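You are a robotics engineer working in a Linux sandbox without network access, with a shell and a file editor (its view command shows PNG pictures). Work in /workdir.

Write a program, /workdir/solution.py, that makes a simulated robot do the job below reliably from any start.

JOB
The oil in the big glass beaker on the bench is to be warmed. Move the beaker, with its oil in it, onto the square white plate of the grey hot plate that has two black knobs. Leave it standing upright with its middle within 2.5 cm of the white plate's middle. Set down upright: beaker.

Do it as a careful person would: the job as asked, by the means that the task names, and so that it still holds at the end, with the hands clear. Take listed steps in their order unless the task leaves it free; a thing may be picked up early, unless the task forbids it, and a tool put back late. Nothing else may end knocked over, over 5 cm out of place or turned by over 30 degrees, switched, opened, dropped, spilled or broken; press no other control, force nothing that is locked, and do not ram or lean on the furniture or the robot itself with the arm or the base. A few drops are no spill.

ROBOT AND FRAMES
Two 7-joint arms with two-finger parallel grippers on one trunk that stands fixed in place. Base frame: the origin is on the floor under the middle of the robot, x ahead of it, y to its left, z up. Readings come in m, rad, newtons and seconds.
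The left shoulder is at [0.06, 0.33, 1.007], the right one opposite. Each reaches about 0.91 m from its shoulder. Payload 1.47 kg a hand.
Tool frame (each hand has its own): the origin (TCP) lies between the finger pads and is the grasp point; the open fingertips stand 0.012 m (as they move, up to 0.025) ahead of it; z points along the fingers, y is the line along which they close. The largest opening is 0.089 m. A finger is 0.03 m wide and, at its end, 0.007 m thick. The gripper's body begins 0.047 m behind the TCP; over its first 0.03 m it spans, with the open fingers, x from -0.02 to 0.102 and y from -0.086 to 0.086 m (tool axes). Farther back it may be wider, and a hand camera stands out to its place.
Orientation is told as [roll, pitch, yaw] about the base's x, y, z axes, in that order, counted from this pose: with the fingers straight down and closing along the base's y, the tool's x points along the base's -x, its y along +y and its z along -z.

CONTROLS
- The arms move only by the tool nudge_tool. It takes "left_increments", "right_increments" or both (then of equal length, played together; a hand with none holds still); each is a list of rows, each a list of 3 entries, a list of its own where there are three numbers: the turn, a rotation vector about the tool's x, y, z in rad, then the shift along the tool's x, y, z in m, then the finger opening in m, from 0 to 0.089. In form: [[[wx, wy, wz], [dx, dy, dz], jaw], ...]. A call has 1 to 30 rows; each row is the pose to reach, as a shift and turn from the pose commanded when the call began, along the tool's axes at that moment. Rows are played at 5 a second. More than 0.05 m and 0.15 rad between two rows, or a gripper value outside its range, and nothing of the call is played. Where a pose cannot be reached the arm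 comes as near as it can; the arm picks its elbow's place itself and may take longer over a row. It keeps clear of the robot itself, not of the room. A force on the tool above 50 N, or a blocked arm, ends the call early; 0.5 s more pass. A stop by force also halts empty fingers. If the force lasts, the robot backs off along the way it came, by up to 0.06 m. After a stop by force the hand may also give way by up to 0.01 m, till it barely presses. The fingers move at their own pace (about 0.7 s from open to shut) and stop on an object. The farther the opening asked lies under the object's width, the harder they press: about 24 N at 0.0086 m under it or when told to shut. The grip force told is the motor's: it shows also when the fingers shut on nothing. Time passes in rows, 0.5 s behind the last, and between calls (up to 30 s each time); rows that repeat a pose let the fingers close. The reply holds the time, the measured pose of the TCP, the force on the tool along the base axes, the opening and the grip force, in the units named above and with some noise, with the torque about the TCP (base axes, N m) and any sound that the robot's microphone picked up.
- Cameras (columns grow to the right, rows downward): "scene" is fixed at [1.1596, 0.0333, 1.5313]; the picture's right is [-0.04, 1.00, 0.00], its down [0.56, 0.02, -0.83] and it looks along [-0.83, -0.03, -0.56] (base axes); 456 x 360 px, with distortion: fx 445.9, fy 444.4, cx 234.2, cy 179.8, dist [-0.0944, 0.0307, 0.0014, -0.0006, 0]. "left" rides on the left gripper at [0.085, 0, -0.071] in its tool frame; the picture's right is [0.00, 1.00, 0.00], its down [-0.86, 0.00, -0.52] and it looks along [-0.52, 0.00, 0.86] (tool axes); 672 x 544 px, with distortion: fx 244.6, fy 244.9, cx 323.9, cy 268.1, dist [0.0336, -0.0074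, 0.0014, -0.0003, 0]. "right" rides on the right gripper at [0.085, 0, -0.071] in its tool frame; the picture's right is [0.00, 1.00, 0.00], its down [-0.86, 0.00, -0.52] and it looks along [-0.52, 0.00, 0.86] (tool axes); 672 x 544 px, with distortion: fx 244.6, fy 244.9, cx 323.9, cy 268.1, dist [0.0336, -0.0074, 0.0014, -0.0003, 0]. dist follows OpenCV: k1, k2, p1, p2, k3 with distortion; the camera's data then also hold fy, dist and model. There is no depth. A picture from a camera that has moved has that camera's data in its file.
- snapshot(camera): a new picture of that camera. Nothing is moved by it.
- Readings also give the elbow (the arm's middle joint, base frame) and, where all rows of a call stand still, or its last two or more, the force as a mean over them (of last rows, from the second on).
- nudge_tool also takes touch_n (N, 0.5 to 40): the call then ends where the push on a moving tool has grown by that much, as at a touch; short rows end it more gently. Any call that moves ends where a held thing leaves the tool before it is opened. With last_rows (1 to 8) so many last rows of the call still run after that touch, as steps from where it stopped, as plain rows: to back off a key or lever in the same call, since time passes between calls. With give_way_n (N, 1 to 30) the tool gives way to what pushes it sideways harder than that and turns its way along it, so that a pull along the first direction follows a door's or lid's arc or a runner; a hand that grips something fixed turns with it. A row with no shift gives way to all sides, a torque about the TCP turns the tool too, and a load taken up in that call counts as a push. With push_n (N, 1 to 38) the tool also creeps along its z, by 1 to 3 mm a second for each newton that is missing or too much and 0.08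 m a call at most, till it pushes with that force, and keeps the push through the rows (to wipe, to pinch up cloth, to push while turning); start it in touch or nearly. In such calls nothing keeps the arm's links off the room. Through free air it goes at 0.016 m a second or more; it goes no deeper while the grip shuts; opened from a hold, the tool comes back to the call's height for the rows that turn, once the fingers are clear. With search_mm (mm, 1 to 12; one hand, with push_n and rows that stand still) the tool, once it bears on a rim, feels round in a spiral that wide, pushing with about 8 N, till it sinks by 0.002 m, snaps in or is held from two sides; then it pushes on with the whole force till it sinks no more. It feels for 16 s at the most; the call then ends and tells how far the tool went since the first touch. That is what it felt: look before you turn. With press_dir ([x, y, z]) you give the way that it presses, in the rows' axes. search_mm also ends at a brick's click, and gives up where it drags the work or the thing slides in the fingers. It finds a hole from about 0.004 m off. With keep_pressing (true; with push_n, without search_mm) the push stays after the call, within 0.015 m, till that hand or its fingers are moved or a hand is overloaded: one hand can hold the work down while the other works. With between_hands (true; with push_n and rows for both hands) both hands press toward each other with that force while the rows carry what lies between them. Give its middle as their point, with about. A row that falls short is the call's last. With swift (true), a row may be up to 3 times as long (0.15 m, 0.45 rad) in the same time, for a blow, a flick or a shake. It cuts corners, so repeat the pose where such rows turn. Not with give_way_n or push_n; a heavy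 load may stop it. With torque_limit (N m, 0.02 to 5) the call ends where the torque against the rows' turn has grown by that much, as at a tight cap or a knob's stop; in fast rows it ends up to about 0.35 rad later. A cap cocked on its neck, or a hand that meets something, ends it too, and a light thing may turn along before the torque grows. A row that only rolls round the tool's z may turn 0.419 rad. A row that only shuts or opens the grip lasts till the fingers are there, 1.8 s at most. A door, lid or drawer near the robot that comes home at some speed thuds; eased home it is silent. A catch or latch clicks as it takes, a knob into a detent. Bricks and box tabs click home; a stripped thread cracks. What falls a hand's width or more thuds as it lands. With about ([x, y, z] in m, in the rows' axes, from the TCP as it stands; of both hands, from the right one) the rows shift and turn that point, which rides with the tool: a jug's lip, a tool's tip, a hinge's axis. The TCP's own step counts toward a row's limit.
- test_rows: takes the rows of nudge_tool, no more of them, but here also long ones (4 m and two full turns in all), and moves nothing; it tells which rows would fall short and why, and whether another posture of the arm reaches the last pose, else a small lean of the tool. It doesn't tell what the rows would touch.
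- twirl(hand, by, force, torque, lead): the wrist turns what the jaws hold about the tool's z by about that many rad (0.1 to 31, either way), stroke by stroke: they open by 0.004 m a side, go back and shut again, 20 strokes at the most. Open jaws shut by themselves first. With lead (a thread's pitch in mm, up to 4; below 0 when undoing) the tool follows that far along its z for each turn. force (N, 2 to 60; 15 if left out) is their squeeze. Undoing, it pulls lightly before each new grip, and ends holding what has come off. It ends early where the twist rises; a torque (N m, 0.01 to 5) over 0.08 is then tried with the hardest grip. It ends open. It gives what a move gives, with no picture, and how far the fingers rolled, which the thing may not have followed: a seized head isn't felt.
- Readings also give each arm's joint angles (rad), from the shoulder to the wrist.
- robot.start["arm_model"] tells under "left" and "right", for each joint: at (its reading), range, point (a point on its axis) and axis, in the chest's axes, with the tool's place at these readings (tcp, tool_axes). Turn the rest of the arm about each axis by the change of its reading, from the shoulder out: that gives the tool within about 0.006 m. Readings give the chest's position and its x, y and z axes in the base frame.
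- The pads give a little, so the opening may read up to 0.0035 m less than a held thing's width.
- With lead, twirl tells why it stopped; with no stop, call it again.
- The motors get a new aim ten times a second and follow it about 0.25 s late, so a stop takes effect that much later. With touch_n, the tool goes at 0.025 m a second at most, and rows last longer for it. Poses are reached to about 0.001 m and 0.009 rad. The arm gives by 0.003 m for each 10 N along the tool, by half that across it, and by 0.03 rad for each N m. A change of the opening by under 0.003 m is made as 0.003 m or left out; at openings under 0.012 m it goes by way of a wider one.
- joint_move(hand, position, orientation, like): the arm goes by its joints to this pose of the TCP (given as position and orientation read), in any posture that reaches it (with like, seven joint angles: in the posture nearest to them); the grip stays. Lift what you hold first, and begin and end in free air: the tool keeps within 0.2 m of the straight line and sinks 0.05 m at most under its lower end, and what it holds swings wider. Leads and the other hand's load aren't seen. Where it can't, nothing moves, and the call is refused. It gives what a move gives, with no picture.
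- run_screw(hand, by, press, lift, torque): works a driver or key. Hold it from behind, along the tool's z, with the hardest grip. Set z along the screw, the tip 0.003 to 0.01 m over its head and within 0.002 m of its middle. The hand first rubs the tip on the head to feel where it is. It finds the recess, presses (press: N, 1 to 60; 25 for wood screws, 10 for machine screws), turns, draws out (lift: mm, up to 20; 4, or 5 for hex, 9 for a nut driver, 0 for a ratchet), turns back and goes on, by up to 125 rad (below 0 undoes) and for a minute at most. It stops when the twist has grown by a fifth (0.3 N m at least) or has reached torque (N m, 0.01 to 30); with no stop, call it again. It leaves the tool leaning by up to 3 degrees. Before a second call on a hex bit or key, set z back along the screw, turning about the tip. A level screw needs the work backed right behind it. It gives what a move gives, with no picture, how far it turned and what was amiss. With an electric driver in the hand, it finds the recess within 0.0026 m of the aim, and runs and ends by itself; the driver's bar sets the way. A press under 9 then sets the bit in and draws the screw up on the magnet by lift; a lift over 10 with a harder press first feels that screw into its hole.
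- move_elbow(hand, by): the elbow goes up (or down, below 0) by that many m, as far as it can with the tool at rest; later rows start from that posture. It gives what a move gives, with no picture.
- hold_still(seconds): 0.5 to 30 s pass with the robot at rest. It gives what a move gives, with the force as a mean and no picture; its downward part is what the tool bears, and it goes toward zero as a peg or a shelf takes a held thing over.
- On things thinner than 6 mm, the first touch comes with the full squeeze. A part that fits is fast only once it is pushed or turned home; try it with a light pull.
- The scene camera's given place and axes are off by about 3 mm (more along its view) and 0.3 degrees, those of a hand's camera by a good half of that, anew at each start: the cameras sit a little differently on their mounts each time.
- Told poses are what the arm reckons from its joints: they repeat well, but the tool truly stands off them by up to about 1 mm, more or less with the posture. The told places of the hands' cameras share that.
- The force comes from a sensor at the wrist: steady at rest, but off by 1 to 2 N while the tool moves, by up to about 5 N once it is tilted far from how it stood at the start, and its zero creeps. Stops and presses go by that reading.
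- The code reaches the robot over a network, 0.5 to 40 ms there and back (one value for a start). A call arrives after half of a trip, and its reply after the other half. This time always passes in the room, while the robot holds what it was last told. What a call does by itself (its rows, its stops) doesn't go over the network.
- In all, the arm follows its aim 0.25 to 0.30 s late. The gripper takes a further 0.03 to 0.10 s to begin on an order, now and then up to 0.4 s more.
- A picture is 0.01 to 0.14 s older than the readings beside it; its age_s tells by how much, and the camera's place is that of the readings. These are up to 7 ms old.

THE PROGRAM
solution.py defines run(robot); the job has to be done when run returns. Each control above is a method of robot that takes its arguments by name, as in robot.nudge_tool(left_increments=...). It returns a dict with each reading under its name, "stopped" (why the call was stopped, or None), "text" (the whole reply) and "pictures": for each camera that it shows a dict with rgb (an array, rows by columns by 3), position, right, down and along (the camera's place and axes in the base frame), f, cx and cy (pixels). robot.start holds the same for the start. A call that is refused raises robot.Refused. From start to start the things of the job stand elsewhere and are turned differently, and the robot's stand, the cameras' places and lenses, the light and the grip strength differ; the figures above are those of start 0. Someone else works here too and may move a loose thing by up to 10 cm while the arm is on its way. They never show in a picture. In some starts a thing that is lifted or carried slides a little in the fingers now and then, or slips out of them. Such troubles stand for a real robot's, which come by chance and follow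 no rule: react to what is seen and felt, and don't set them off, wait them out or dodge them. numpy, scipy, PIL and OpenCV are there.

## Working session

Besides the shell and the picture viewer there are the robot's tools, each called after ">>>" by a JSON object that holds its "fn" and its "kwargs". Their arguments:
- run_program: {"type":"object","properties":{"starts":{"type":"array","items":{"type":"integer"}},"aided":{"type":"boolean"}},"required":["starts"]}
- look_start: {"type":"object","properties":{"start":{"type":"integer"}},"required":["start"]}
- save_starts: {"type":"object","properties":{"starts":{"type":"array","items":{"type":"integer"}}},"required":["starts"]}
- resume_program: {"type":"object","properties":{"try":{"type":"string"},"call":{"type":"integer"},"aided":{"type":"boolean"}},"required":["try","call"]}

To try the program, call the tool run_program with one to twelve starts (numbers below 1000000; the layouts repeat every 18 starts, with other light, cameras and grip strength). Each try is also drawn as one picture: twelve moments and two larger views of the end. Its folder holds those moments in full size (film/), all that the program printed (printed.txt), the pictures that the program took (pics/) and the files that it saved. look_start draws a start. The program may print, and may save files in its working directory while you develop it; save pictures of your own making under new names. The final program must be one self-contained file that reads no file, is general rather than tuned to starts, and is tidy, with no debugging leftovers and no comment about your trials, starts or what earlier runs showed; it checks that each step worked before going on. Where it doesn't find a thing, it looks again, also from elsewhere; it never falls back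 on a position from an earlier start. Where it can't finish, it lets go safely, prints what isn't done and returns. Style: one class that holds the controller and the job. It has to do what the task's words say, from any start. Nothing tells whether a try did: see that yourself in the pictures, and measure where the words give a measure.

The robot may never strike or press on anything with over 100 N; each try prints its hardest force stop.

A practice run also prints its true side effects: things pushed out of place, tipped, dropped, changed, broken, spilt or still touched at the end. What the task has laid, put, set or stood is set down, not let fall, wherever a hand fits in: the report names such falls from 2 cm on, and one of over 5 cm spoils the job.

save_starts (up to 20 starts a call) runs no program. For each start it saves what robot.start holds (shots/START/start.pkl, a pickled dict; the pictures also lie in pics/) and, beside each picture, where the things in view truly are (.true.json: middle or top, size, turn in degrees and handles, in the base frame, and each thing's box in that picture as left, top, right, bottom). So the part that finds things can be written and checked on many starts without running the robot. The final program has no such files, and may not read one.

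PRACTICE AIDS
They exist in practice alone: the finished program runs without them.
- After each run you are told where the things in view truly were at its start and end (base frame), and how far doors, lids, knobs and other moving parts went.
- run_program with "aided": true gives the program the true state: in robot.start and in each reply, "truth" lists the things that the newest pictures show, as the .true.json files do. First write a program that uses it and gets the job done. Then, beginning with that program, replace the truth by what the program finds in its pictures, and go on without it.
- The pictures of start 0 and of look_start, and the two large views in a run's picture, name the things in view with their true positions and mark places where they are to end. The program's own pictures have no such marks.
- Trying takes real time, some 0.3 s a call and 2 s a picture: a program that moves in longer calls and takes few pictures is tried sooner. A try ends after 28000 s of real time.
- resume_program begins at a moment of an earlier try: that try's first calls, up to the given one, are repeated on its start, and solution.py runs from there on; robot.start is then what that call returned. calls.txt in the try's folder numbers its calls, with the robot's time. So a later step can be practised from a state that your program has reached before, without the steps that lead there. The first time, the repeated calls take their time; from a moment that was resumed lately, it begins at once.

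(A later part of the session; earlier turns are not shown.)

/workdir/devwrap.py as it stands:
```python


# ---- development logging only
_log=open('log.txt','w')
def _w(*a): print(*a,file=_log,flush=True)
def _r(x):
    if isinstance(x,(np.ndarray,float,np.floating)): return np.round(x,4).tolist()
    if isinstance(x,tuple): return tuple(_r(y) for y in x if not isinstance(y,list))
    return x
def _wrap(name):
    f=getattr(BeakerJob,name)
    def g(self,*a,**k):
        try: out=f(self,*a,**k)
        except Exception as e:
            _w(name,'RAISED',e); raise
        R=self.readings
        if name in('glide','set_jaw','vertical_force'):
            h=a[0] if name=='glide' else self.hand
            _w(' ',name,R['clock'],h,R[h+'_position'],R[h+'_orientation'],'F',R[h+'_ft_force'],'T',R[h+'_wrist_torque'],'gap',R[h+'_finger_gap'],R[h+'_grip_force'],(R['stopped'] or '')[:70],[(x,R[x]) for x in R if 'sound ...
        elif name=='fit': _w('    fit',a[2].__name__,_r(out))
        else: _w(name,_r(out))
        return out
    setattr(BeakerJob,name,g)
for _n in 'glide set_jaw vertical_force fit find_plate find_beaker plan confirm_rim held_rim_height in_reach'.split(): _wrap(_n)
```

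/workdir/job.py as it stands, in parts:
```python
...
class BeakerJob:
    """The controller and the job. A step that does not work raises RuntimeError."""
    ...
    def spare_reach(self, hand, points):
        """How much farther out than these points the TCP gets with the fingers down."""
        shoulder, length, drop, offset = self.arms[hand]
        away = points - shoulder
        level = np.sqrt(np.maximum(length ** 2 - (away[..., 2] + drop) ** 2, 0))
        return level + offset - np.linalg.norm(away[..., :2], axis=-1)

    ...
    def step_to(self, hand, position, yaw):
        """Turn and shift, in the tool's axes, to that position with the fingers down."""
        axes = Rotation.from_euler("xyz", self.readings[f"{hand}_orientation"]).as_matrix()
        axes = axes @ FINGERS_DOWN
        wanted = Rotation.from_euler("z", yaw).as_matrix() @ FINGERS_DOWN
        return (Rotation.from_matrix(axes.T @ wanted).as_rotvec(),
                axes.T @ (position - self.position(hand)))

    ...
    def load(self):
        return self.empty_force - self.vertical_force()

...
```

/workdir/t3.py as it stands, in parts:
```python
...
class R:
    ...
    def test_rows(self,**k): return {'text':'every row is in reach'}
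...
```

>>> {"fn": "run_program", "kwargs": {"starts": [36000,54002,72003,90005,108006,126008,144009,162011,180012]}}

```text
start 36000: the program ran to its end; ended at 88 s after 79 calls; force stops 0; side effects: none; picture: runs/013_start36000/film.png
truly, at the start (base frame, m): beaker middle [0.532, 0.225, 0.923], turned 175.0 degrees; plate top [0.61, -0.15, 0.96], turned -90.0 degrees; stirrer plate stir dial middle [0.453, -0.195, 0.91], turned to 0.0 degrees (shut 0.0, open 180.0); stirrer plate heat dial middle [0.453, -0.105, 0.91], turned to 270.0 degrees (shut 270.0, open 0.0); stirrer plate middle [0.594, -0.15, 0.91], turned -90.0 degrees
truly, at the end (base frame, m): beaker middle [0.61, -0.15, 1.023], turned 169.0 degrees; plate top [0.61, -0.15, 0.96], turned -90.0 degrees; stirrer plate stir dial middle [0.453, -0.195, 0.91], turned to 0.0 degrees (shut 0.0, open 180.0); stirrer plate heat dial middle [0.453, -0.105, 0.91], turned to 270.0 degrees (shut 270.0, open 0.0); stirrer plate middle [0.594, -0.15, 0.91], turned -90.0 degrees; spacer middle [0.74, -0.08, 0.866], turned 23.0 degrees; oil seal middle [0.76, -0.22, 0.865], turned -102.0 degrees; lock nut middle [0.72, -0.34, 0.864], turned -42.0 degrees
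truly, parts that move: stirrer plate stir dial turns from 0 (shut) to 180 (open) degrees: 0 at the start, 0 to 0 on the way, 0 at the end; stirrer plate heat dial turns from 270 (shut) to 0 (open) degrees: 270 at the start, 270 to 270 on the way, 270 at the end
Done: the beaker stands 1 mm from the plate's middle.

start 54002: the program ran to its end; ended at 91 s after 75 calls; force stops 0; side effects: none; picture: runs/013_start54002/film.png
truly, at the start (base frame, m): beaker middle [0.658, 0.16, 0.923], turned 21.0 degrees; plate top [0.66, -0.1, 0.96], turned -90.0 degrees; stirrer plate heat dial middle [0.503, -0.055, 0.91], turned to 270.0 degrees (shut 270.0, open 0.0); stirrer plate stir dial middle [0.503, -0.145, 0.91], turned to 0.0 degrees (shut 0.0, open 180.0)
truly, at the end (base frame, m): beaker middle [0.656, -0.102, 1.023], turned 25.0 degrees; plate top [0.66, -0.1, 0.96], turned -90.0 degrees; stirrer plate stir dial middle [0.503, -0.145, 0.91], turned to 0.0 degrees (shut 0.0, open 180.0); stirrer plate heat dial middle [0.503, -0.055, 0.91], turned to 270.0 degrees (shut 270.0, open 0.0); stirrer plate middle [0.644, -0.1, 0.91], turned -90.0 degrees; oil seal middle [0.81, -0.17, 0.865], turned -102.0 degrees; lock nut middle [0.77, -0.29, 0.864], turned -42.0 degrees
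truly, parts that move: stirrer plate heat dial turns from 270 (shut) to 0 (open) degrees: 270 at the start, 270 to 270 on the way, 270 at the end; stirrer plate stir dial turns from 0 (shut) to 180 (open) degrees: 0 at the start, 0 to 0 on the way, 0 at the end
Done: the beaker stands 6 mm from the plate's middle.

start 72003: the program ran to its end; ended at 63 s after 85 calls; force stops 0; side effects: none; picture: runs/013_start72003/film.png
truly, at the start (base frame, m): beaker middle [0.564, 0.305, 0.923], turned -16.0 degrees; plate top [0.66, -0.1, 0.96], turned -90.0 degrees; stirrer plate stir dial middle [0.503, -0.145, 0.91], turned to 0.0 degrees (shut 0.0, open 180.0); stirrer plate heat dial middle [0.503, -0.055, 0.91], turned to 270.0 degrees (shut 270.0, open 0.0); stirrer plate middle [0.645, -0.1, 0.91], turned -90.0 degrees
truly, at the end (base frame, m): beaker middle [0.564, 0.305, 0.923], turned -16.0 degrees; plate top [0.66, -0.1, 0.96], turned -90.0 degrees; stirrer plate stir dial middle [0.503, -0.145, 0.91], turned to 0.0 degrees (shut 0.0, open 180.0); stirrer plate heat dial middle [0.503, -0.055, 0.91], turned to 270.0 degrees (shut 270.0, open 0.0); stirrer plate middle [0.645, -0.1, 0.91], turned -90.0 degrees; spacer middle [0.79, -0.03, 0.866], turned 23.0 degrees; oil seal middle [0.81, -0.17, 0.865], turned -102.0 degrees
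truly, parts that move: stirrer plate stir dial turns from 0 (shut) to 180 (open) degrees: 0 at the start, 0 to 0 on the way, 0 at the end; stirrer plate heat dial turns from 270 (shut) to 0 (open) degrees: 270 at the start, 270 to 270 on the way, 270 at the end
Setback: no grip on the beaker is in reach
Setback: no grip on the beaker is in reach
Setback: no grip on the beaker is in reach
Setback: no grip on the beaker is in reach
Setback: no grip on the beaker is in reach
Setback: no grip on the beaker is in reach
Setback: no grip on the beaker is in reach
Setback: no grip on the beaker is in reach
Setback: no grip on the beaker is in reach
Setback: no grip on the beaker is in reach
Not done: the beaker has not been stood on the white plate (no grip on the beaker is in reach).

start 90005: the program ran to its end; ended at 44 s after 38 calls; force stops 0; side effects: none; picture: runs/013_start90005/film.png
truly, at the start (base frame, m): beaker middle [0.586, 0.045, 0.923], turned 92.0 degrees; plate top [0.61, -0.15, 0.96], turned -90.0 degrees; stirrer plate stir dial middle [0.453, -0.195, 0.91], turned to 0.0 degrees (shut 0.0, open 180.0); stirrer plate heat dial middle [0.453, -0.105, 0.91], turned to 270.0 degrees (shut 270.0, open 0.0)
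truly, at the end (base frame, m): beaker middle [0.606, -0.151, 1.023], turned 92.0 degrees; plate top [0.61, -0.15, 0.96], turned -90.0 degrees; stirrer plate heat dial middle [0.453, -0.105, 0.91], turned to 270.0 degrees (shut 270.0, open 0.0); stirrer plate stir dial middle [0.453, -0.195, 0.91], turned to 0.0 degrees (shut 0.0, open 180.0); stirrer plate middle [0.594, -0.15, 0.91], turned -90.0 degrees; oil seal middle [0.76, -0.22, 0.865], turned -102.0 degrees; lock nut middle [0.72, -0.34, 0.864], turned -42.0 degrees
truly, parts that move: stirrer plate stir dial turns from 0 (shut) to 180 (open) degrees: 0 at the start, 0 to 0 on the way, 0 at the end; stirrer plate heat dial turns from 270 (shut) to 0 (open) degrees: 270 at the start, 270 to 270 on the way, 270 at the end
Done: the beaker stands 5 mm from the plate's middle.

start 108006: the program ran to its end; ended at 87 s after 79 calls; force stops 0; side effects: none; picture: runs/013_start108006/film.png
truly, at the start (base frame, m): beaker middle [0.529, 0.287, 0.923], turned -147.0 degrees; plate top [0.61, -0.15, 0.96], turned -90.0 degrees; stirrer plate heat dial middle [0.453, -0.105, 0.91], turned to 270.0 degrees (shut 270.0, open 0.0); stirrer plate stir dial middle [0.453, -0.195, 0.91], turned to 0.0 degrees (shut 0.0, open 180.0); stirrer plate middle [0.594, -0.15, 0.91], turned -90.0 degrees
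truly, at the end (base frame, m): beaker middle [0.607, -0.15, 1.023], turned -148.0 degrees; plate top [0.61, -0.15, 0.96], turned -90.0 degrees; stirrer plate heat dial middle [0.453, -0.105, 0.91], turned to 270.0 degrees (shut 270.0, open 0.0); stirrer plate stir dial middle [0.453, -0.195, 0.91], turned to 0.0 degrees (shut 0.0, open 180.0); stirrer plate middle [0.594, -0.15, 0.91], turned -90.0 degrees; spacer middle [0.74, -0.08, 0.866], turned 23.0 degrees; oil seal middle [0.76, -0.22, 0.865], turned -102.0 degrees; lock nut middle [0.72, -0.34, 0.864], turned -42.0 degrees
truly, parts that move: stirrer plate heat dial turns from 270 (shut) to 0 (open) degrees: 270 at the start, 270 to 270 on the way, 270 at the end; stirrer plate stir dial turns from 0 (shut) to 180 (open) degrees: 0 at the start, 0 to 0 on the way, 0 at the end
Done: the beaker stands 5 mm from the plate's middle.

start 126008: the program ran to its end; ended at 45 s after 44 calls; force stops 0; side effects: none; picture: runs/013_start126008/film.png
truly, at the start (base frame, m): beaker middle [0.447, 0.181, 0.923], turned 40.0 degrees; plate top [0.61, -0.1, 0.96], turned -90.0 degrees; stirrer plate stir dial middle [0.453, -0.145, 0.91], turned to 0.0 degrees (shut 0.0, open 180.0); stirrer plate heat dial middle [0.453, -0.055, 0.91], turned to 270.0 degrees (shut 270.0, open 0.0); stirrer plate middle [0.594, -0.1, 0.91], turned -90.0 degrees
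truly, at the end (base frame, m): beaker middle [0.609, -0.101, 1.023], turned 38.0 degrees; plate top [0.61, -0.1, 0.96], turned -90.0 degrees; stirrer plate stir dial middle [0.453, -0.145, 0.91], turned to 0.0 degrees (shut 0.0, open 180.0); stirrer plate heat dial middle [0.453, -0.055, 0.91], turned to 270.0 degrees (shut 270.0, open 0.0); stirrer plate middle [0.594, -0.1, 0.91], turned -90.0 degrees; spacer middle [0.74, -0.03, 0.866], turned 23.0 degrees; oil seal middle [0.76, -0.17, 0.865], turned -102.0 degrees; lock nut middle [0.72, -0.29, 0.864], turned -42.0 degrees
truly, parts that move: stirrer plate stir dial turns from 0 (shut) to 180 (open) degrees: 0 at the start, 0 to 0 on the way, 0 at the end; stirrer plate heat dial turns from 270 (shut) to 0 (open) degrees: 270 at the start, 270 to 270 on the way, 270 at the end
Done: the beaker stands 3 mm from the plate's middle.

start 144009: the program ran to its end; ended at 71 s after 64 calls; force stops 0; side effects: none; picture: runs/013_start144009/film.png
truly, at the start (base frame, m): beaker middle [0.56, 0.12, 0.923], turned -52.0 degrees; plate top [0.56, -0.1, 0.96], turned -90.0 degrees; stirrer plate stir dial middle [0.403, -0.145, 0.91], turned to 0.0 degrees (shut 0.0, open 180.0); stirrer plate heat dial middle [0.403, -0.055, 0.91], turned to 270.0 degrees (shut 270.0, open 0.0); stirrer plate middle [0.545, -0.1, 0.91], turned -90.0 degrees
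truly, at the end (base frame, m): beaker middle [0.556, -0.103, 1.023], turned -53.0 degrees; plate top [0.56, -0.1, 0.96], turned -90.0 degrees; stirrer plate stir dial middle [0.403, -0.145, 0.91], turned to 0.0 degrees (shut 0.0, open 180.0); stirrer plate heat dial middle [0.403, -0.055, 0.91], turned to 270.0 degrees (shut 270.0, open 0.0); stirrer plate middle [0.545, -0.1, 0.91], turned -90.0 degrees; spacer middle [0.69, -0.03, 0.866], turned 23.0 degrees; oil seal middle [0.71, -0.17, 0.865], turned -102.0 degrees; lock nut middle [0.67, -0.29, 0.864], turned -42.0 degrees
truly, parts that move: stirrer plate stir dial turns from 0 (shut) to 180 (open) degrees: 0 at the start, 0 to 0 on the way, 0 at the end; stirrer plate heat dial turns from 270 (shut) to 0 (open) degrees: 270 at the start, 270 to 270 on the way, 270 at the end
Setback: the hand no longer bears the beaker
Done: the beaker stands 7 mm from the plate's middle.

start 162011: the program ran to its end; ended at 86 s after 77 calls; force stops 0; side effects: none; picture: runs/013_start162011/film.png
truly, at the start (base frame, m): beaker middle [0.544, 0.22, 0.923], turned 160.0 degrees; plate top [0.61, -0.2, 0.96], turned -90.0 degrees; stirrer plate heat dial middle [0.453, -0.155, 0.91], turned to 270.0 degrees (shut 270.0, open 0.0); stirrer plate stir dial middle [0.453, -0.245, 0.91], turned to 0.0 degrees (shut 0.0, open 180.0); stirrer plate middle [0.594, -0.2, 0.91], turned -90.0 degrees
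truly, at the end (base frame, m): beaker middle [0.608, -0.199, 1.023], turned 163.0 degrees; plate top [0.61, -0.2, 0.96], turned -90.0 degrees; stirrer plate heat dial middle [0.453, -0.155, 0.91], turned to 270.0 degrees (shut 270.0, open 0.0); stirrer plate stir dial middle [0.453, -0.245, 0.91], turned to 0.0 degrees (shut 0.0, open 180.0); stirrer plate middle [0.594, -0.2, 0.91], turned -90.0 degrees; spacer middle [0.74, -0.13, 0.866], turned 23.0 degrees; oil seal middle [0.76, -0.27, 0.865], turned -102.0 degrees; lock nut middle [0.72, -0.39, 0.864], turned -42.0 degrees
truly, parts that move: stirrer plate heat dial turns from 270 (shut) to 0 (open) degrees: 270 at the start, 270 to 270 on the way, 270 at the end; stirrer plate stir dial turns from 0 (shut) to 180 (open) degrees: 0 at the start, 0 to 0 on the way, 0 at the end
Done: the beaker stands 2 mm from the plate's middle.

start 180012: the program ran to its end; ended at 82 s after 71 calls; force stops 0; side effects: none; picture: runs/013_start180012/film.png
truly, at the start (base frame, m): beaker middle [0.603, 0.134, 0.923], turned -179.0 degrees; plate top [0.61, -0.15, 0.96], turned -90.0 degrees; stirrer plate stir dial middle [0.453, -0.195, 0.91], turned to 0.0 degrees (shut 0.0, open 180.0); stirrer plate heat dial middle [0.453, -0.105, 0.91], turned to 270.0 degrees (shut 270.0, open 0.0); stirrer plate middle [0.594, -0.15, 0.91], turned -90.0 degrees
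truly, at the end (base frame, m): beaker middle [0.608, -0.153, 1.023], turned -169.0 degrees; plate top [0.61, -0.15, 0.96], turned -90.0 degrees; stirrer plate stir dial middle [0.453, -0.195, 0.91], turned to 0.0 degrees (shut 0.0, open 180.0); stirrer plate heat dial middle [0.453, -0.105, 0.91], turned to 270.0 degrees (shut 270.0, open 0.0); stirrer plate middle [0.594, -0.15, 0.91], turned -90.0 degrees; spacer middle [0.74, -0.08, 0.866], turned 23.0 degrees; oil seal middle [0.76, -0.22, 0.865], turned -102.0 degrees; lock nut middle [0.72, -0.34, 0.864], turned -42.0 degrees
truly, parts that move: stirrer plate stir dial turns from 0 (shut) to 180 (open) degrees: 0 at the start, 0 to 0 on the way, 0 at the end; stirrer plate heat dial turns from 270 (shut) to 0 (open) degrees: 270 at the start, 270 to 270 on the way, 270 at the end
Done: the beaker stands 4 mm from the plate's middle.
```

```bash
cd /workdir && head -24 runs/013_start72003/calls.txt; ls runs/013_start72003/pics | head -20; cat runs/013_start144009/calls.txt | sed -n 8,45p | tr '\n' ';'; ls runs/013_start144009/pics | tr '\n' ' '
```

```text
1 3.9 s nudge_tool
2 5.7 s nudge_tool
3 5.8 s snapshot
4 5.8 s snapshot
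5 5.8 s snapshot
6 8.9 s nudge_tool
7 9.0 s test_rows
8 9.0 s test_rows
9 9.0 s test_rows
10 11.6 s nudge_tool
11 11.6 s snapshot
12 11.7 s snapshot
13 11.7 s snapshot
14 14.7 s nudge_tool
15 14.7 s test_rows
16 14.7 s test_rows
17 14.7 s test_rows
18 17.3 s nudge_tool
19 17.3 s snapshot
20 17.4 s snapshot
21 17.4 s snapshot
22 20.3 s nudge_tool
23 20.4 s test_rows
24 20.4 s test_rows
000_left.json
000_left.png
000_right.json
000_right.png
000_scene.json
000_scene.png
004_scene.json
004_scene.png
005_left.json
005_left.png
006_right.json
006_right.png
013_scene.json
013_scene.png
014_left.json
014_left.png
015_right.json
015_right.png
022_scene.json
022_scene.png
8 7.8 s snapshot;9 9.5 s nudge_tool;10 9.5 s snapshot;11 13.3 s nudge_tool;12 13.3 s snapshot;13 14.4 s hold_still;14 16.1 s nudge_tool;15 17.7 s nudge_tool;16 18.7 s hold_still;17 18.7 s snapshot;18 18.9 s snapshot;19 18.9 s snapshot;20 18.9 s snapshot;21 21.2 s nudge_tool;22 22.2 s hold_still;23 23.2 s hold_still;24 25.0 s nudge_tool;25 27.2 s nudge_tool;26 28.9 s nudge_tool;27 31.7 s nudge_tool;28 32.7 s nudge_tool;29 32.7 s snapshot;30 32.7 s snapshot;31 32.8 s snapshot;32 33.2 s test_rows;33 36.0 s nudge_tool;34 36.0 s snapshot;35 37.6 s nudge_tool;36 37.6 s snapshot;37 41.4 s nudge_tool;38 41.4 s snapshot;39 42.5 s hold_still;40 44.2 s nudge_tool;41 45.8 s nudge_tool;42 46.8 s hold_still;43 46.9 s snapshot;44 49.3 s nudge_tool;45 50.3 s hold_still;000_left.json 000_left.png 000_right.json 000_right.png 000_scene.json 000_scene.png 003_scene.json 003_scene.png 004_left.json 004_left.png 005_right.json 005_right.png 008_right.json 008_right.png 010_right.json 010_right.png 013_right.json 013_right.png 019_right.json 019_right.png 020_scene.json 020_scene.png 021_left.json 021_left.png 022_right.json 022_right.png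 033_scene.json 033_scene.png 034_left.json 034_left.png 035_right.json 035_right.png 038_right.json 038_right.png 040_right.json 040_right.png 043_right.json 043_right.png 049_right.json 049_right.png 052_right.json 052_right.png 056_right.json 056_right.png 057_scene.json 057_scene.png 058_left.json 058_left.png 059_right.json 059_right.png 071_scene.json 071_scene.png 072_left.json 072_left.png 073_right.json 073_right.png 
```

View /workdir/runs/013_start72003/film.png

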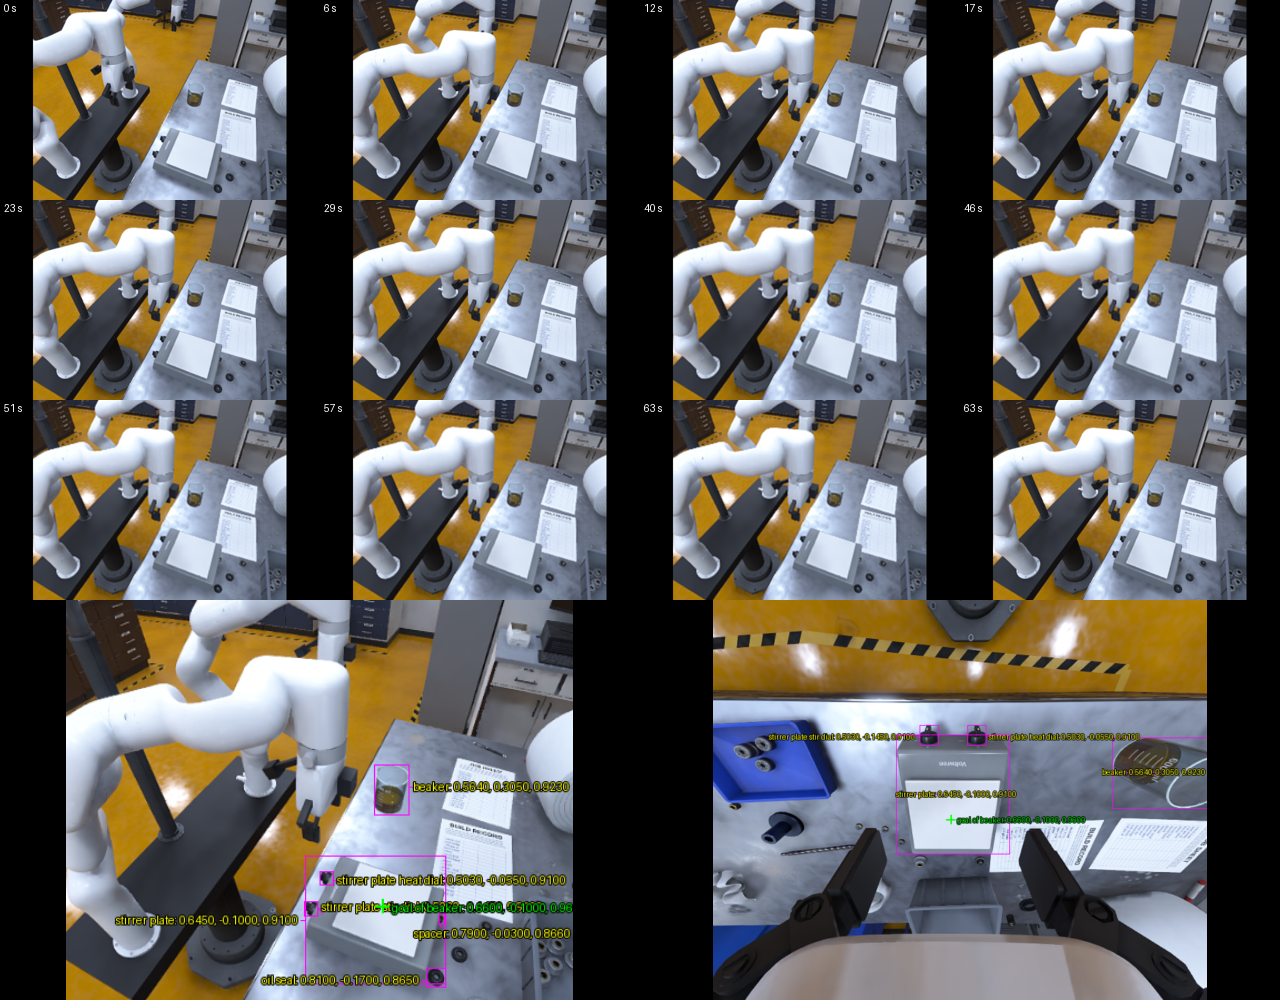

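View /workdir/runs/013_start144009/film.png

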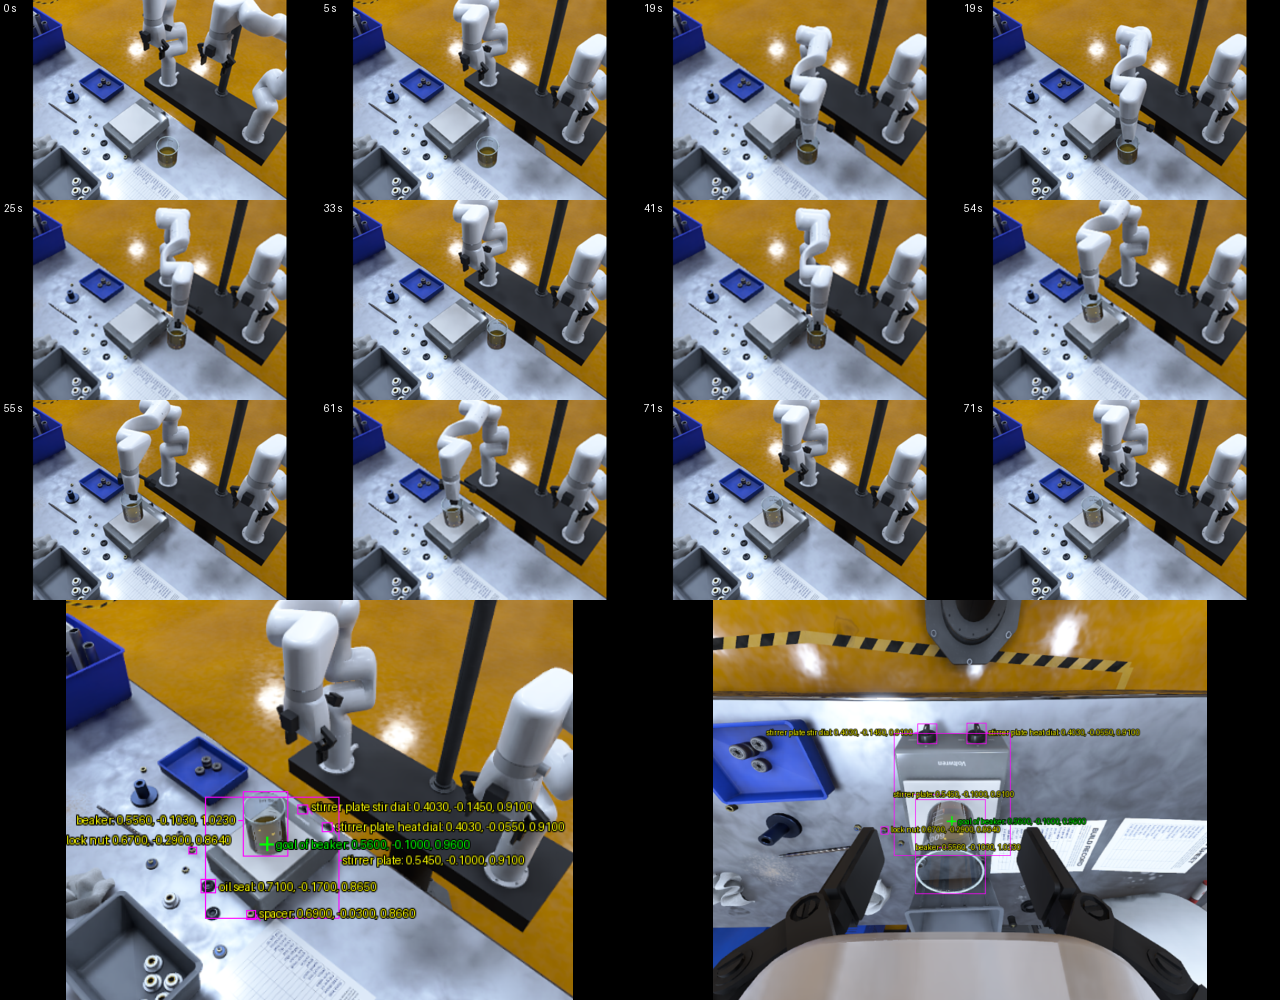

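>>> {"fn": "save_starts", "kwargs": {"starts": [72003]}}

```text
shots/72003: start.pkl, pics/000_scene.true.json, pics/000_right.true.json, pics/000_left.true.json
```

```bash
cd /workdir && cat > devfault.py <<'EOF'


# ---- development only
_ir=BeakerJob.in_reach
def _in_reach(self,hand,route,yaw):
    rows=[[*(p.tolist() for p in self.step_to(hand,pt,yaw)),self.jaw[hand]] for pt in route]
    t=self.robot.test_rows(**{f"{hand}_increments":rows})['text']
    _w('ROUTE',hand,round(yaw,2),np.round(route,3).tolist(),np.round(self.spare_reach(hand,np.array(route)),3),self.readings[hand+'_position'],self.readings[hand+'_joint angles'],'\n',t)
    return "every row is in reach" in t
BeakerJob.in_reach=_in_reach
ATTEMPTS=1
EOF
cat job.py devwrap.py devfault.py > solution.py
```

```text
(no output)
```

>>> {"fn": "run_program", "kwargs": {"starts": [72003], "aided": true}}

```text
start 72003: the program ran to its end; ended at 12 s after 13 calls; force stops 0; side effects: none; picture: runs/015_start72003/film.png
truly, at the start (base frame, m): beaker middle [0.564, 0.305, 0.923], turned -16.0 degrees; plate top [0.66, -0.1, 0.96], turned -90.0 degrees; stirrer plate stir dial middle [0.503, -0.145, 0.91], turned to 0.0 degrees (shut 0.0, open 180.0); stirrer plate heat dial middle [0.503, -0.055, 0.91], turned to 270.0 degrees (shut 270.0, open 0.0); stirrer plate middle [0.645, -0.1, 0.91], turned -90.0 degrees
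truly, at the end (base frame, m): beaker middle [0.564, 0.305, 0.923], turned -16.0 degrees; plate top [0.66, -0.1, 0.96], turned -90.0 degrees; stirrer plate stir dial middle [0.503, -0.145, 0.91], turned to 0.0 degrees (shut 0.0, open 180.0); stirrer plate heat dial middle [0.503, -0.055, 0.91], turned to 270.0 degrees (shut 270.0, open 0.0); stirrer plate middle [0.645, -0.1, 0.91], turned -90.0 degrees; spacer middle [0.79, -0.03, 0.866], turned 23.0 degrees; oil seal middle [0.81, -0.17, 0.865], turned -102.0 degrees
truly, parts that move: stirrer plate stir dial turns from 0 (shut) to 180 (open) degrees: 0 at the start, 0 to 0 on the way, 0 at the end; stirrer plate heat dial turns from 270 (shut) to 0 (open) degrees: 270 at the start, 270 to 270 on the way, 270 at the end
Setback: no grip on the beaker is in reach
Not done: the beaker has not been stood on the white plate (no grip on the beaker is in reach).
```

```bash
cd /workdir && cut -c1-700 runs/015_start72003/log.txt | grep -v "^    fit"; grep -h "^plan" runs/007_start111/log.txt runs/007_start110/log.txt; grep -c "in_reach False" runs/00[678]*/log.txt runs/01[01]*/log.txt | grep -v ":0"
```

```text
find_plate [0.6573, -0.0989, 0.9584, -0.004]
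  glide 4.0 left [0.3603, 0.3296, 1.2175] [0.0, -0.002, -0.002] F [0.0, 0.2, 0.0] T [-0.03, 0.01, 0.0] gap 0.0887 0.1  
  glide 5.8 right [0.5173, -0.0989, 1.1781] [-0.002, 0.002, 0.004] F [-0.1, 0.1, 0.2] T [-0.01, -0.03, 0.01] gap 0.0887 0.1  
find_plate [0.6547, -0.1016, 0.9664, 0.0033]
find_beaker [0.5617, 0.3005, 0.9873]
  glide 9.0 right [0.3582, -0.3295, 1.2163] [0.002, -0.003, -0.005] F [0.3, -0.3, 0.2] T [0.03, 0.04, 0.0] gap 0.0887 0.0  
ROUTE left 0.9 [[0.527, 0.328, 1.022], [0.527, 0.328, 0.964], [0.52, 0.115, 1.022]] [0.203 0.225 0.162] [0.3598, 0.3302, 1.2173] [-0.738, -0.539, 0.431, 1.735, 0.23, 1.895, 2.852] 
 left hand would fall short: row 1, 2, 3 (row 1: joint 7 at its end (1 is at the shoulder); short by 0.009 m and 0.035 rad; another posture of the arm reaches the last pose)
ROUTE left 0.9 [[0.527, 0.328, 1.022], [0.527, 0.328, 0.964], [0.54, 0.115, 1.022]] [0.203 0.225 0.144] [0.3598, 0.3302, 1.2173] [-0.738, -0.539, 0.431, 1.735, 0.23, 1.895, 2.852] 
 left hand would fall short: row 1, 2, 3 (row 1: joint 7 at its end (1 is at the shoulder); short by 0.009 m and 0.035 rad; another posture of the arm reaches the last pose)
ROUTE left 0.9 [[0.527, 0.328, 1.022], [0.527, 0.328, 0.964], [0.519, 0.145, 1.022]] [0.203 0.225 0.175] [0.3598, 0.3302, 1.2173] [-0.738, -0.539, 0.431, 1.735, 0.23, 1.895, 2.852] 
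 left hand would fall short: row 1, 2, 3 (row 1: joint 7 at its end (1 is at the shoulder); short by 0.009 m and 0.035 rad; another posture of the arm reaches the last pose)
plan RAISED no grip on the beaker is in reach
  glide 11.6 right [0.5156, -0.1006, 1.1864] [-0.002, 0.002, 0.004] F [0.1, -0.2, 0.4] T [0.03, 0.01, 0.01] gap 0.0887 0.1  
find_plate [0.655, -0.1011, 0.9657, 0.0023]
find_beaker [0.5618, 0.3005, 0.9874]
plan ('left', 0.9, [-0.0345, 0.0274, -0.023], [0.554, 0.0884, 0.9872], False)
plan ('right', -1.2, [-0.041, -0.0159, -0.023], [0.5483, 0.085, 0.9865], True)
plan ('left', 0.9, [-0.0345, 0.0274, -0.023], [0.5576, 0.0917, 0.9843], False)
plan ('right', -1.1, [-0.0392, -0.02, -0.023], [0.5552, 0.0928, 0.9861], True)
```

```bash
cd /workdir && python3 - <<'EOF'
import pickle,numpy as np,glob
np.set_printoptions(precision=2,suppress=True,linewidth=200)
for s in list(range(58))+[72003]:
    d=pickle.load(open(f'shots/{s}/start.pkl','rb'))
    if s==0:
        for h in('left','right'): print(h,np.array(d['arm_model'][h]['range']).tolist())
        print([k for k in d if 'joints' in k])
    print(s,np.array(d['left_joint angles']),np.array(d['left_position']),round(d['left_orientation'][2],2),'|',np.array(d['right_joint angles']),np.array(d['right_position']),round(d['right_orientation'][2],2))
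EOF
```

```text
left [[-3.05433, 3.05433], [-2.02458, 2.05949], [-3.05433, 3.05433], [-0.05236, 3.15905], [-3.05433, 3.05433], [-1.65806, 3.10669], [-3.05433, 3.05433]]
right [[-3.05433, 3.05433], [-2.02458, 2.05949], [-3.05433, 3.05433], [-0.05236, 3.15905], [-3.05433, 3.05433], [-1.65806, 3.10669], [-3.05433, 3.05433]]
[]
0 [ 1.21 -0.37 -0.48  1.61 -0.17  1.86 -2.43] [0.36 0.16 1.22] 0.0 | [ 1.14 -0.33 -0.43  1.59 -0.14  1.85 -2.45] [ 0.36 -0.15  1.22] 0.0
1 [ 1.2  -0.48 -0.46  1.67 -0.22  1.9  -2.43] [0.34 0.19 1.22] 0.0 | [ 0.86 -0.23 -0.21  1.58 -0.05  1.78 -2.5 ] [ 0.37 -0.12  1.21] 0.0
2 [ 0.67 -0.24  0.05  1.32  0.01  2.06 -2.42] [0.3  0.11 1.29] -0.0 | [ 0.79 -0.2  -0.16  1.49 -0.03  1.85 -2.52] [ 0.37 -0.12  1.23] 0.0
3 [ 1.05 -0.54 -0.38  1.82 -0.2   1.83 -2.47] [0.33 0.2  1.2 ] -0.0 | [ 0.97 -0.25 -0.29  1.58 -0.07  1.79 -2.48] [ 0.37 -0.12  1.21] -0.0
4 [ 0.87 -0.36 -0.25  1.72 -0.09  1.77 -2.52] [0.36 0.15 1.2 ] 0.0 | [ 0.68 -0.27  0.07  1.5   0.02  1.9  -2.39] [ 0.31 -0.09  1.24] 0.0
5 [ 0.86 -0.26 -0.22  1.54 -0.06  1.85 -2.52] [0.37 0.14 1.22] 0.0 | [ 1.25 -0.47 -0.48  1.62 -0.23  1.94 -2.41] [ 0.34 -0.19  1.24] 0.0
6 [ 0.9  -0.37 -0.14  1.43 -0.06  2.08 -2.4 ] [0.28 0.15 1.29] -0.0 | [ 0.77 -0.18 -0.15  1.4  -0.03  1.92 -2.53] [ 0.37 -0.13  1.25] 0.0
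7 [ 0.93 -0.56 -0.3   1.84 -0.17  1.84 -2.52] [0.33 0.22 1.2 ] 0.0 | [ 0.72 -0.17  0.09  1.4   0.01  1.91 -2.33] [ 0.32 -0.05  1.24] 0.0
8 [ 1.21 -0.33 -0.49  1.41 -0.17  2.02 -2.47] [0.35 0.18 1.27] -0.0 | [ 0.69 -0.27  0.05  1.44  0.01  1.97 -2.4 ] [ 0.3  -0.1   1.26] -0.0
9 [ 1.24 -0.36 -0.5   1.56 -0.18  1.9  -2.43] [0.36 0.16 1.23] 0.0 | [ 1.21 -0.36 -0.48  1.5  -0.18  1.96 -2.45] [ 0.35 -0.17  1.25] 0.0
10 [ 1.39 -0.56 -0.55  1.7  -0.3   1.92 -2.33] [0.34 0.2  1.22] 0.0 | [ 0.6  -0.13  0.05  1.51  0.01  1.77 -2.49] [ 0.38 -0.08  1.2 ] 0.0
11 [ 0.83 -0.34 -0.09  1.46 -0.03  2.03 -2.4 ] [0.29 0.14 1.27] 0.0 | [ 0.93 -0.33 -0.15  1.38 -0.06  2.09 -2.38] [ 0.29 -0.14  1.29] -0.0
12 [ 1.13 -0.34 -0.42  1.63 -0.14  1.81 -2.44] [0.36 0.14 1.21] 0.0 | [ 1.19 -0.48 -0.46  1.75 -0.21  1.82 -2.42] [ 0.35 -0.18  1.2 ] 0.0
13 [ 0.78 -0.21 -0.12  1.71 -0.02  1.65 -2.48] [0.38 0.09 1.16] -0.0 | [ 0.78 -0.3  -0.05  1.38 -0.02  2.07 -2.42] [ 0.29 -0.13  1.29] 0.0
14 [ 0.93 -0.4  -0.31  1.57 -0.13  1.96 -2.54] [0.34 0.2  1.25] -0.0 | [ 0.66 -0.26  0.07  1.44  0.02  1.96 -2.4 ] [ 0.31 -0.1   1.26] -0.0
15 [ 0.69 -0.21  0.05  1.29  0.01  2.06 -2.4 ] [0.3  0.1  1.29] -0.0 | [ 0.85 -0.35 -0.1   1.44 -0.04  2.04 -2.4 ] [ 0.29 -0.14  1.28] 0.0
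16 [ 1.09 -0.4  -0.4   1.69 -0.16  1.83 -2.46] [0.35 0.17 1.21] 0.0 | [ 1.   -0.27 -0.32  1.63 -0.09  1.77 -2.47] [ 0.37 -0.12  1.2 ] 0.0
17 [ 0.81 -0.34 -0.07  1.41 -0.03  2.06 -2.42] [0.29 0.14 1.28] -0.0 | [ 1.36 -0.37 -0.57  1.4  -0.22  2.05 -2.42] [ 0.35 -0.18  1.27] 0.0
18 [ 1.21 -0.55 -0.46  1.81 -0.24  1.82 -2.4 ] [0.34 0.19 1.19] 0.0 | [ 0.68 -0.2   0.05  1.28  0.01  2.07 -2.4 ] [ 0.3  -0.1   1.29] 0.0
19 [ 0.86 -0.34 -0.23  1.73 -0.08  1.74 -2.51] [0.36 0.14 1.19] 0.0 | [ 1.24 -0.31 -0.51  1.41 -0.17  2.   -2.46] [ 0.35 -0.17  1.26] 0.0
20 [ 0.94 -0.41 -0.3   1.73 -0.12  1.8  -2.51] [0.35 0.17 1.2 ] -0.0 | [ 0.83 -0.22 -0.05  1.34 -0.01  2.02 -2.37] [ 0.3  -0.1   1.28] 0.0
21 [ 0.94 -0.41 -0.31  1.61 -0.13  1.92 -2.53] [0.34 0.19 1.24] -0.0 | [ 0.65 -0.2   0.07  1.29  0.02  2.05 -2.4 ] [ 0.3  -0.1   1.28] 0.0
22 [ 0.76 -0.38 -0.2   1.59 -0.08  1.93 -2.59] [0.34 0.19 1.24] 0.0 | [ 0.68 -0.24  0.07  1.43  0.02  1.96 -2.39] [ 0.31 -0.09  1.26] 0.0
23 [ 0.69 -0.23  0.04  1.33  0.01  2.04 -2.41] [0.3  0.11 1.28] -0.0 | [ 1.22 -0.49 -0.46  1.55 -0.23  2.02 -2.44] [ 0.33 -0.21  1.26] 0.0
24 [ 0.95 -0.47 -0.32  1.7  -0.15  1.89 -2.52] [0.34 0.2  1.22] 0.0 | [ 0.62 -0.11  0.17  1.23  0.02  2.02 -2.34] [ 0.32 -0.06  1.28] -0.01
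25 [ 0.93 -0.47 -0.31  1.57 -0.15  2.02 -2.56] [0.32 0.23 1.26] 0.0 | [ 0.71 -0.18  0.08  1.38  0.02  1.93 -2.34] [ 0.31 -0.06  1.25] -0.0
26 [ 1.32 -0.55 -0.5   1.64 -0.28  1.98 -2.37] [0.33 0.21 1.24] -0.0 | [ 0.7  -0.27  0.03  1.41  0.01  2.   -2.41] [ 0.3  -0.11  1.27] 0.0
27 [ 1.13 -0.43 -0.42  1.76 -0.18  1.78 -2.44] [0.36 0.17 1.19] 0.0 | [ 0.66 -0.21  0.08  1.34  0.02  2.01 -2.39] [ 0.31 -0.09  1.27] -0.0
28 [ 1.37 -0.69 -0.66  1.8  -0.43  1.9  -2.46] [0.37 0.27 1.19] -0.0 | [ 0.57 -0.11  0.07  1.39  0.01  1.86 -2.5 ] [ 0.38 -0.09  1.23] 0.0
29 [ 1.2  -0.35 -0.47  1.68 -0.15  1.76 -2.41] [0.37 0.14 1.19] 0.0 | [ 1.19 -0.49 -0.46  1.8  -0.21  1.78 -2.41] [ 0.35 -0.18  1.19] 0.0
30 [ 0.96 -0.43 -0.32  1.72 -0.14  1.83 -2.5 ] [0.35 0.18 1.21] 0.0 | [ 1.1  -0.29 -0.41  1.44 -0.12  1.97 -2.49] [ 0.36 -0.16  1.26] 0.0
31 [ 0.9  -0.34 -0.26  1.72 -0.09  1.75 -2.5 ] [0.36 0.14 1.19] -0.0 | [ 1.15 -0.45 -0.43  1.72 -0.19  1.83 -2.44] [ 0.35 -0.17  1.21] 0.0
32 [ 1.48 -0.43 -0.62  1.47 -0.27  2.02 -2.35] [0.35 0.18 1.26] 0.0 | [ 0.7  -0.26  0.05  1.45  0.01  1.95 -2.39] [ 0.31 -0.09  1.26] 0.0
33 [ 1.02 -0.43 -0.36  1.72 -0.15  1.83 -2.48] [0.35 0.18 1.21] 0.0 | [ 1.24 -0.33 -0.5   1.46 -0.17  1.97 -2.45] [ 0.35 -0.17  1.26] 0.0
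34 [ 0.9  -0.35 -0.27  1.69 -0.09  1.8  -2.52] [0.36 0.16 1.2 ] 0.0 | [ 0.8  -0.29 -0.06  1.37 -0.02  2.07 -2.41] [ 0.29 -0.13  1.29] -0.0
35 [ 1.14 -0.44 -0.43  1.74 -0.18  1.8  -2.44] [0.35 0.17 1.2 ] 0.0 | [ 1.13 -0.32 -0.43  1.54 -0.14  1.89 -2.46] [ 0.36 -0.15  1.23] -0.0
36 [ 1.42 -0.48 -0.58  1.6  -0.27  1.94 -2.35] [0.35 0.18 1.23] 0.0 | [ 0.74 -0.2  -0.08  1.62 -0.02  1.71 -2.49] [ 0.38 -0.09  1.18] 0.0
37 [ 0.72 -0.28  0.01  1.42  0.01  2.   -2.41] [0.3  0.11 1.27] 0.0 | [ 0.9  -0.33 -0.13  1.38 -0.04  2.08 -2.39] [ 0.29 -0.14  1.29] 0.0
38 [ 0.74 -0.38 -0.19  1.55 -0.08  1.97 -2.61] [0.34 0.2  1.25] 0.0 | [ 0.66 -0.15 -0.03  1.47 -0.01  1.83 -2.51] [ 0.38 -0.1   1.22] 0.0
39 [ 1.02 -0.43 -0.2   1.47 -0.1   2.09 -2.36] [0.27 0.17 1.29] 0.0 | [ 0.9  -0.2  -0.26  1.44 -0.05  1.89 -2.51] [ 0.37 -0.13  1.24] 0.0
40 [ 1.02 -0.43 -0.35  1.69 -0.15  1.86 -2.49] [0.35 0.18 1.22] -0.0 | [ 0.93 -0.21 -0.29  1.42 -0.06  1.92 -2.51] [ 0.37 -0.13  1.25] 0.0
41 [ 0.76 -0.26 -0.02  1.34 -0.01  2.05 -2.4 ] [0.3  0.12 1.28] 0.0 | [ 1.2  -0.54 -0.46  1.77 -0.24  1.86 -2.41] [ 0.34 -0.2   1.21] 0.0
42 [ 0.92 -0.34 -0.3   1.51 -0.11  1.96 -2.54] [0.35 0.18 1.25] 0.0 | [ 0.85 -0.21 -0.2   1.54 -0.04  1.81 -2.5 ] [ 0.37 -0.12  1.22] 0.0
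43 [ 1.14 -0.55 -0.42  1.77 -0.23  1.87 -2.44] [0.33 0.21 1.21] -0.0 | [ 0.67 -0.2   0.07  1.32  0.02  2.03 -2.39] [ 0.31 -0.09  1.28] -0.0
44 [ 0.91 -0.37 -0.14  1.42 -0.06  2.09 -2.4 ] [0.28 0.16 1.29] -0.0 | [ 1.03 -0.31 -0.35  1.65 -0.11  1.78 -2.46] [ 0.37 -0.13  1.2 ] -0.0
45 [ 1.21 -0.34 -0.49  1.42 -0.17  2.01 -2.47] [0.35 0.18 1.27] -0.0 | [ 1.04 -0.31 -0.36  1.68 -0.11  1.76 -2.46] [ 0.37 -0.13  1.19] -0.0
46 [ 1.19 -0.63 -0.44  1.83 -0.26  1.88 -2.4 ] [0.32 0.22 1.2 ] -0.0 | [ 0.74 -0.2  -0.09  1.63 -0.02  1.72 -2.49] [ 0.38 -0.1   1.18] 0.0
47 [ 1.46 -0.47 -0.61  1.68 -0.28  1.84 -2.32] [0.36 0.16 1.21] 0.0 | [ 0.62 -0.3   0.06  1.39  0.02  2.05 -2.45] [ 0.29 -0.13  1.28] 0.0
48 [ 0.87 -0.18 -0.23  1.46 -0.04  1.86 -2.5 ] [0.38 0.11 1.23] -0.0 | [ 0.78 -0.28 -0.05  1.34 -0.02  2.08 -2.41] [ 0.29 -0.13  1.29] 0.0
49 [ 0.72 -0.22 -0.1   1.58 -0.02  1.78 -2.52] [0.38 0.11 1.2 ] 0.0 | [ 1.27 -0.51 -0.48  1.6  -0.25  1.99 -2.4 ] [ 0.33 -0.21  1.25] -0.0
50 [ 1.01 -0.5  -0.35  1.8  -0.17  1.81 -2.48] [0.34 0.19 1.2 ] 0.0 | [ 0.73 -0.3  -0.    1.45  0.    1.99 -2.41] [ 0.3  -0.12  1.27] 0.0
51 [ 1.02 -0.25 -0.36  1.41 -0.09  1.96 -2.51] [0.36 0.15 1.26] 0.0 | [ 1.31 -0.33 -0.56  1.4  -0.19  2.02 -2.44] [ 0.35 -0.17  1.27] 0.0
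52 [ 1.42 -0.45 -0.58  1.49 -0.27  2.03 -2.37] [0.34 0.19 1.26] 0.0 | [ 1.15 -0.39 -0.43  1.71 -0.16  1.79 -2.43] [ 0.36 -0.15  1.2 ] 0.0
53 [ 0.59 -0.18  0.    1.43  0.    1.89 -2.55] [0.37 0.12 1.24] 0.0 | [ 0.78 -0.29 -0.04  1.4  -0.01  2.03 -2.41] [ 0.3  -0.12  1.28] 0.0
54 [ 1.37 -0.59 -0.52  1.72 -0.3   1.94 -2.33] [0.33 0.21 1.22] 0.0 | [ 1.15 -0.41 -0.43  1.71 -0.17  1.81 -2.44] [ 0.36 -0.16  1.2 ] 0.0
55 [ 0.81 -0.37 -0.08  1.46 -0.03  2.04 -2.42] [0.28 0.15 1.28] -0.0 | [ 1.25 -0.42 -0.49  1.58 -0.21  1.93 -2.42] [ 0.35 -0.18  1.24] 0.0
56 [ 1.05 -0.48 -0.38  1.83 -0.17  1.76 -2.46] [0.35 0.18 1.18] 0.0 | [ 0.8  -0.29 -0.06  1.35 -0.02  2.08 -2.41] [ 0.29 -0.13  1.29] 0.0
57 [ 0.77 -0.61 -0.23  1.85 -0.14  1.88 -2.61] [0.31 0.24 1.21] 0.0 | [ 0.64 -0.15  0.01  1.52  0.    1.77 -2.49] [ 0.38 -0.09  1.2 ] -0.0
72003 [-0.92 -0.19  0.    1.61  0.    1.71  2.23] [0.3  0.65 1.18] 0.0 | [ 0.96 -0.23 -0.29  1.52 -0.07  1.85 -2.49] [ 0.37 -0.13  1.22] 0.0
```

>>> {"fn": "save_starts", "kwargs": {"starts": [600001,600002,600003,600004,600005,600006,600007,600008,600009,600010,600011,600012,600013,600014,600015,600016,600017,600018,600019,600020]}}

```text
shots/600001: start.pkl, pics/000_scene.true.json, pics/000_right.true.json, pics/000_left.true.json
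shots/600002: start.pkl, pics/000_scene.true.json, pics/000_right.true.json, pics/000_left.true.json
shots/600003: start.pkl, pics/000_scene.true.json, pics/000_right.true.json, pics/000_left.true.json
shots/600004: start.pkl, pics/000_scene.true.json, pics/000_right.true.json, pics/000_left.true.json
shots/600005: start.pkl, pics/000_scene.true.json, pics/000_right.true.json, pics/000_left.true.json
shots/600006: start.pkl, pics/000_scene.true.json, pics/000_right.true.json, pics/000_left.true.json
shots/600007: start.pkl, pics/000_scene.true.json, pics/000_right.true.json, pics/000_left.true.json
shots/600008: start.pkl, pics/000_scene.true.json, pics/000_right.true.json, pics/000_left.true.json
shots/600009: start.pkl, pics/000_scene.true.json, pics/000_right.true.json, pics/000_left.true.json
shots/600010: start.pkl, pics/000_scene.true.json, pics/000_right.true.json, pics/000_left.true.json
shots/600011: start.pkl, pics/000_scene.true.json, pics/000_right.true.json, pics/000_left.true.json
shots/600012: start.pkl, pics/000_scene.true.json, pics/000_right.true.json, pics/000_left.true.json
shots/600013: start.pkl, pics/000_scene.true.json, pics/000_right.true.json, pics/000_left.true.json
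shots/600014: start.pkl, pics/000_scene.true.json, pics/000_right.true.json, pics/000_left.true.json
shots/600015: start.pkl, pics/000_scene.true.json, pics/000_right.true.json, pics/000_left.true.json
shots/600016: start.pkl, pics/000_scene.true.json, pics/000_right.true.json, pics/000_left.true.json
shots/600017: start.pkl, pics/000_scene.true.json, pics/000_right.true.json, pics/000_left.true.json
shots/600018: start.pkl, pics/000_scene.true.json, pics/000_right.true.json, pics/000_left.true.json
shots/600019: start.pkl, pics/000_scene.true.json, pics/000_right.true.json, pics/000_left.true.json
shots/600020: start.pkl, pics/000_scene.true.json, pics/000_right.true.json, pics/000_left.true.json
```

>>> {"fn": "save_starts", "kwargs": {"starts": [600021,600022,600023,600024,600025,600026,600027,600028,600029,600030,600031,600032,600033,600034,600035,600036,600037,600038,600039,600040]}}

```text
shots/600021: start.pkl, pics/000_scene.true.json, pics/000_right.true.json, pics/000_left.true.json
shots/600022: start.pkl, pics/000_scene.true.json, pics/000_right.true.json, pics/000_left.true.json
shots/600023: start.pkl, pics/000_scene.true.json, pics/000_right.true.json, pics/000_left.true.json
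shots/600024: start.pkl, pics/000_scene.true.json, pics/000_right.true.json, pics/000_left.true.json
shots/600025: start.pkl, pics/000_scene.true.json, pics/000_right.true.json, pics/000_left.true.json
shots/600026: start.pkl, pics/000_scene.true.json, pics/000_right.true.json, pics/000_left.true.json
shots/600027: start.pkl, pics/000_scene.true.json, pics/000_right.true.json, pics/000_left.true.json
shots/600028: start.pkl, pics/000_scene.true.json, pics/000_right.true.json, pics/000_left.true.json
shots/600029: start.pkl, pics/000_scene.true.json, pics/000_right.true.json, pics/000_left.true.json
shots/600030: start.pkl, pics/000_scene.true.json, pics/000_right.true.json, pics/000_left.true.json
shots/600031: start.pkl, pics/000_scene.true.json, pics/000_right.true.json, pics/000_left.true.json
shots/600032: start.pkl, pics/000_scene.true.json, pics/000_right.true.json, pics/000_left.true.json
shots/600033: start.pkl, pics/000_scene.true.json, pics/000_right.true.json, pics/000_left.true.json
shots/600034: start.pkl, pics/000_scene.true.json, pics/000_right.true.json, pics/000_left.true.json
shots/600035: start.pkl, pics/000_scene.true.json, pics/000_right.true.json, pics/000_left.true.json
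shots/600036: start.pkl, pics/000_scene.true.json, pics/000_right.true.json, pics/000_left.true.json
shots/600037: start.pkl, pics/000_scene.true.json, pics/000_right.true.json, pics/000_left.true.json
shots/600038: start.pkl, pics/000_scene.true.json, pics/000_right.true.json, pics/000_left.true.json
shots/600039: start.pkl, pics/000_scene.true.json, pics/000_right.true.json, pics/000_left.true.json
shots/600040: start.pkl, pics/000_scene.true.json, pics/000_right.true.json, pics/000_left.true.json
```

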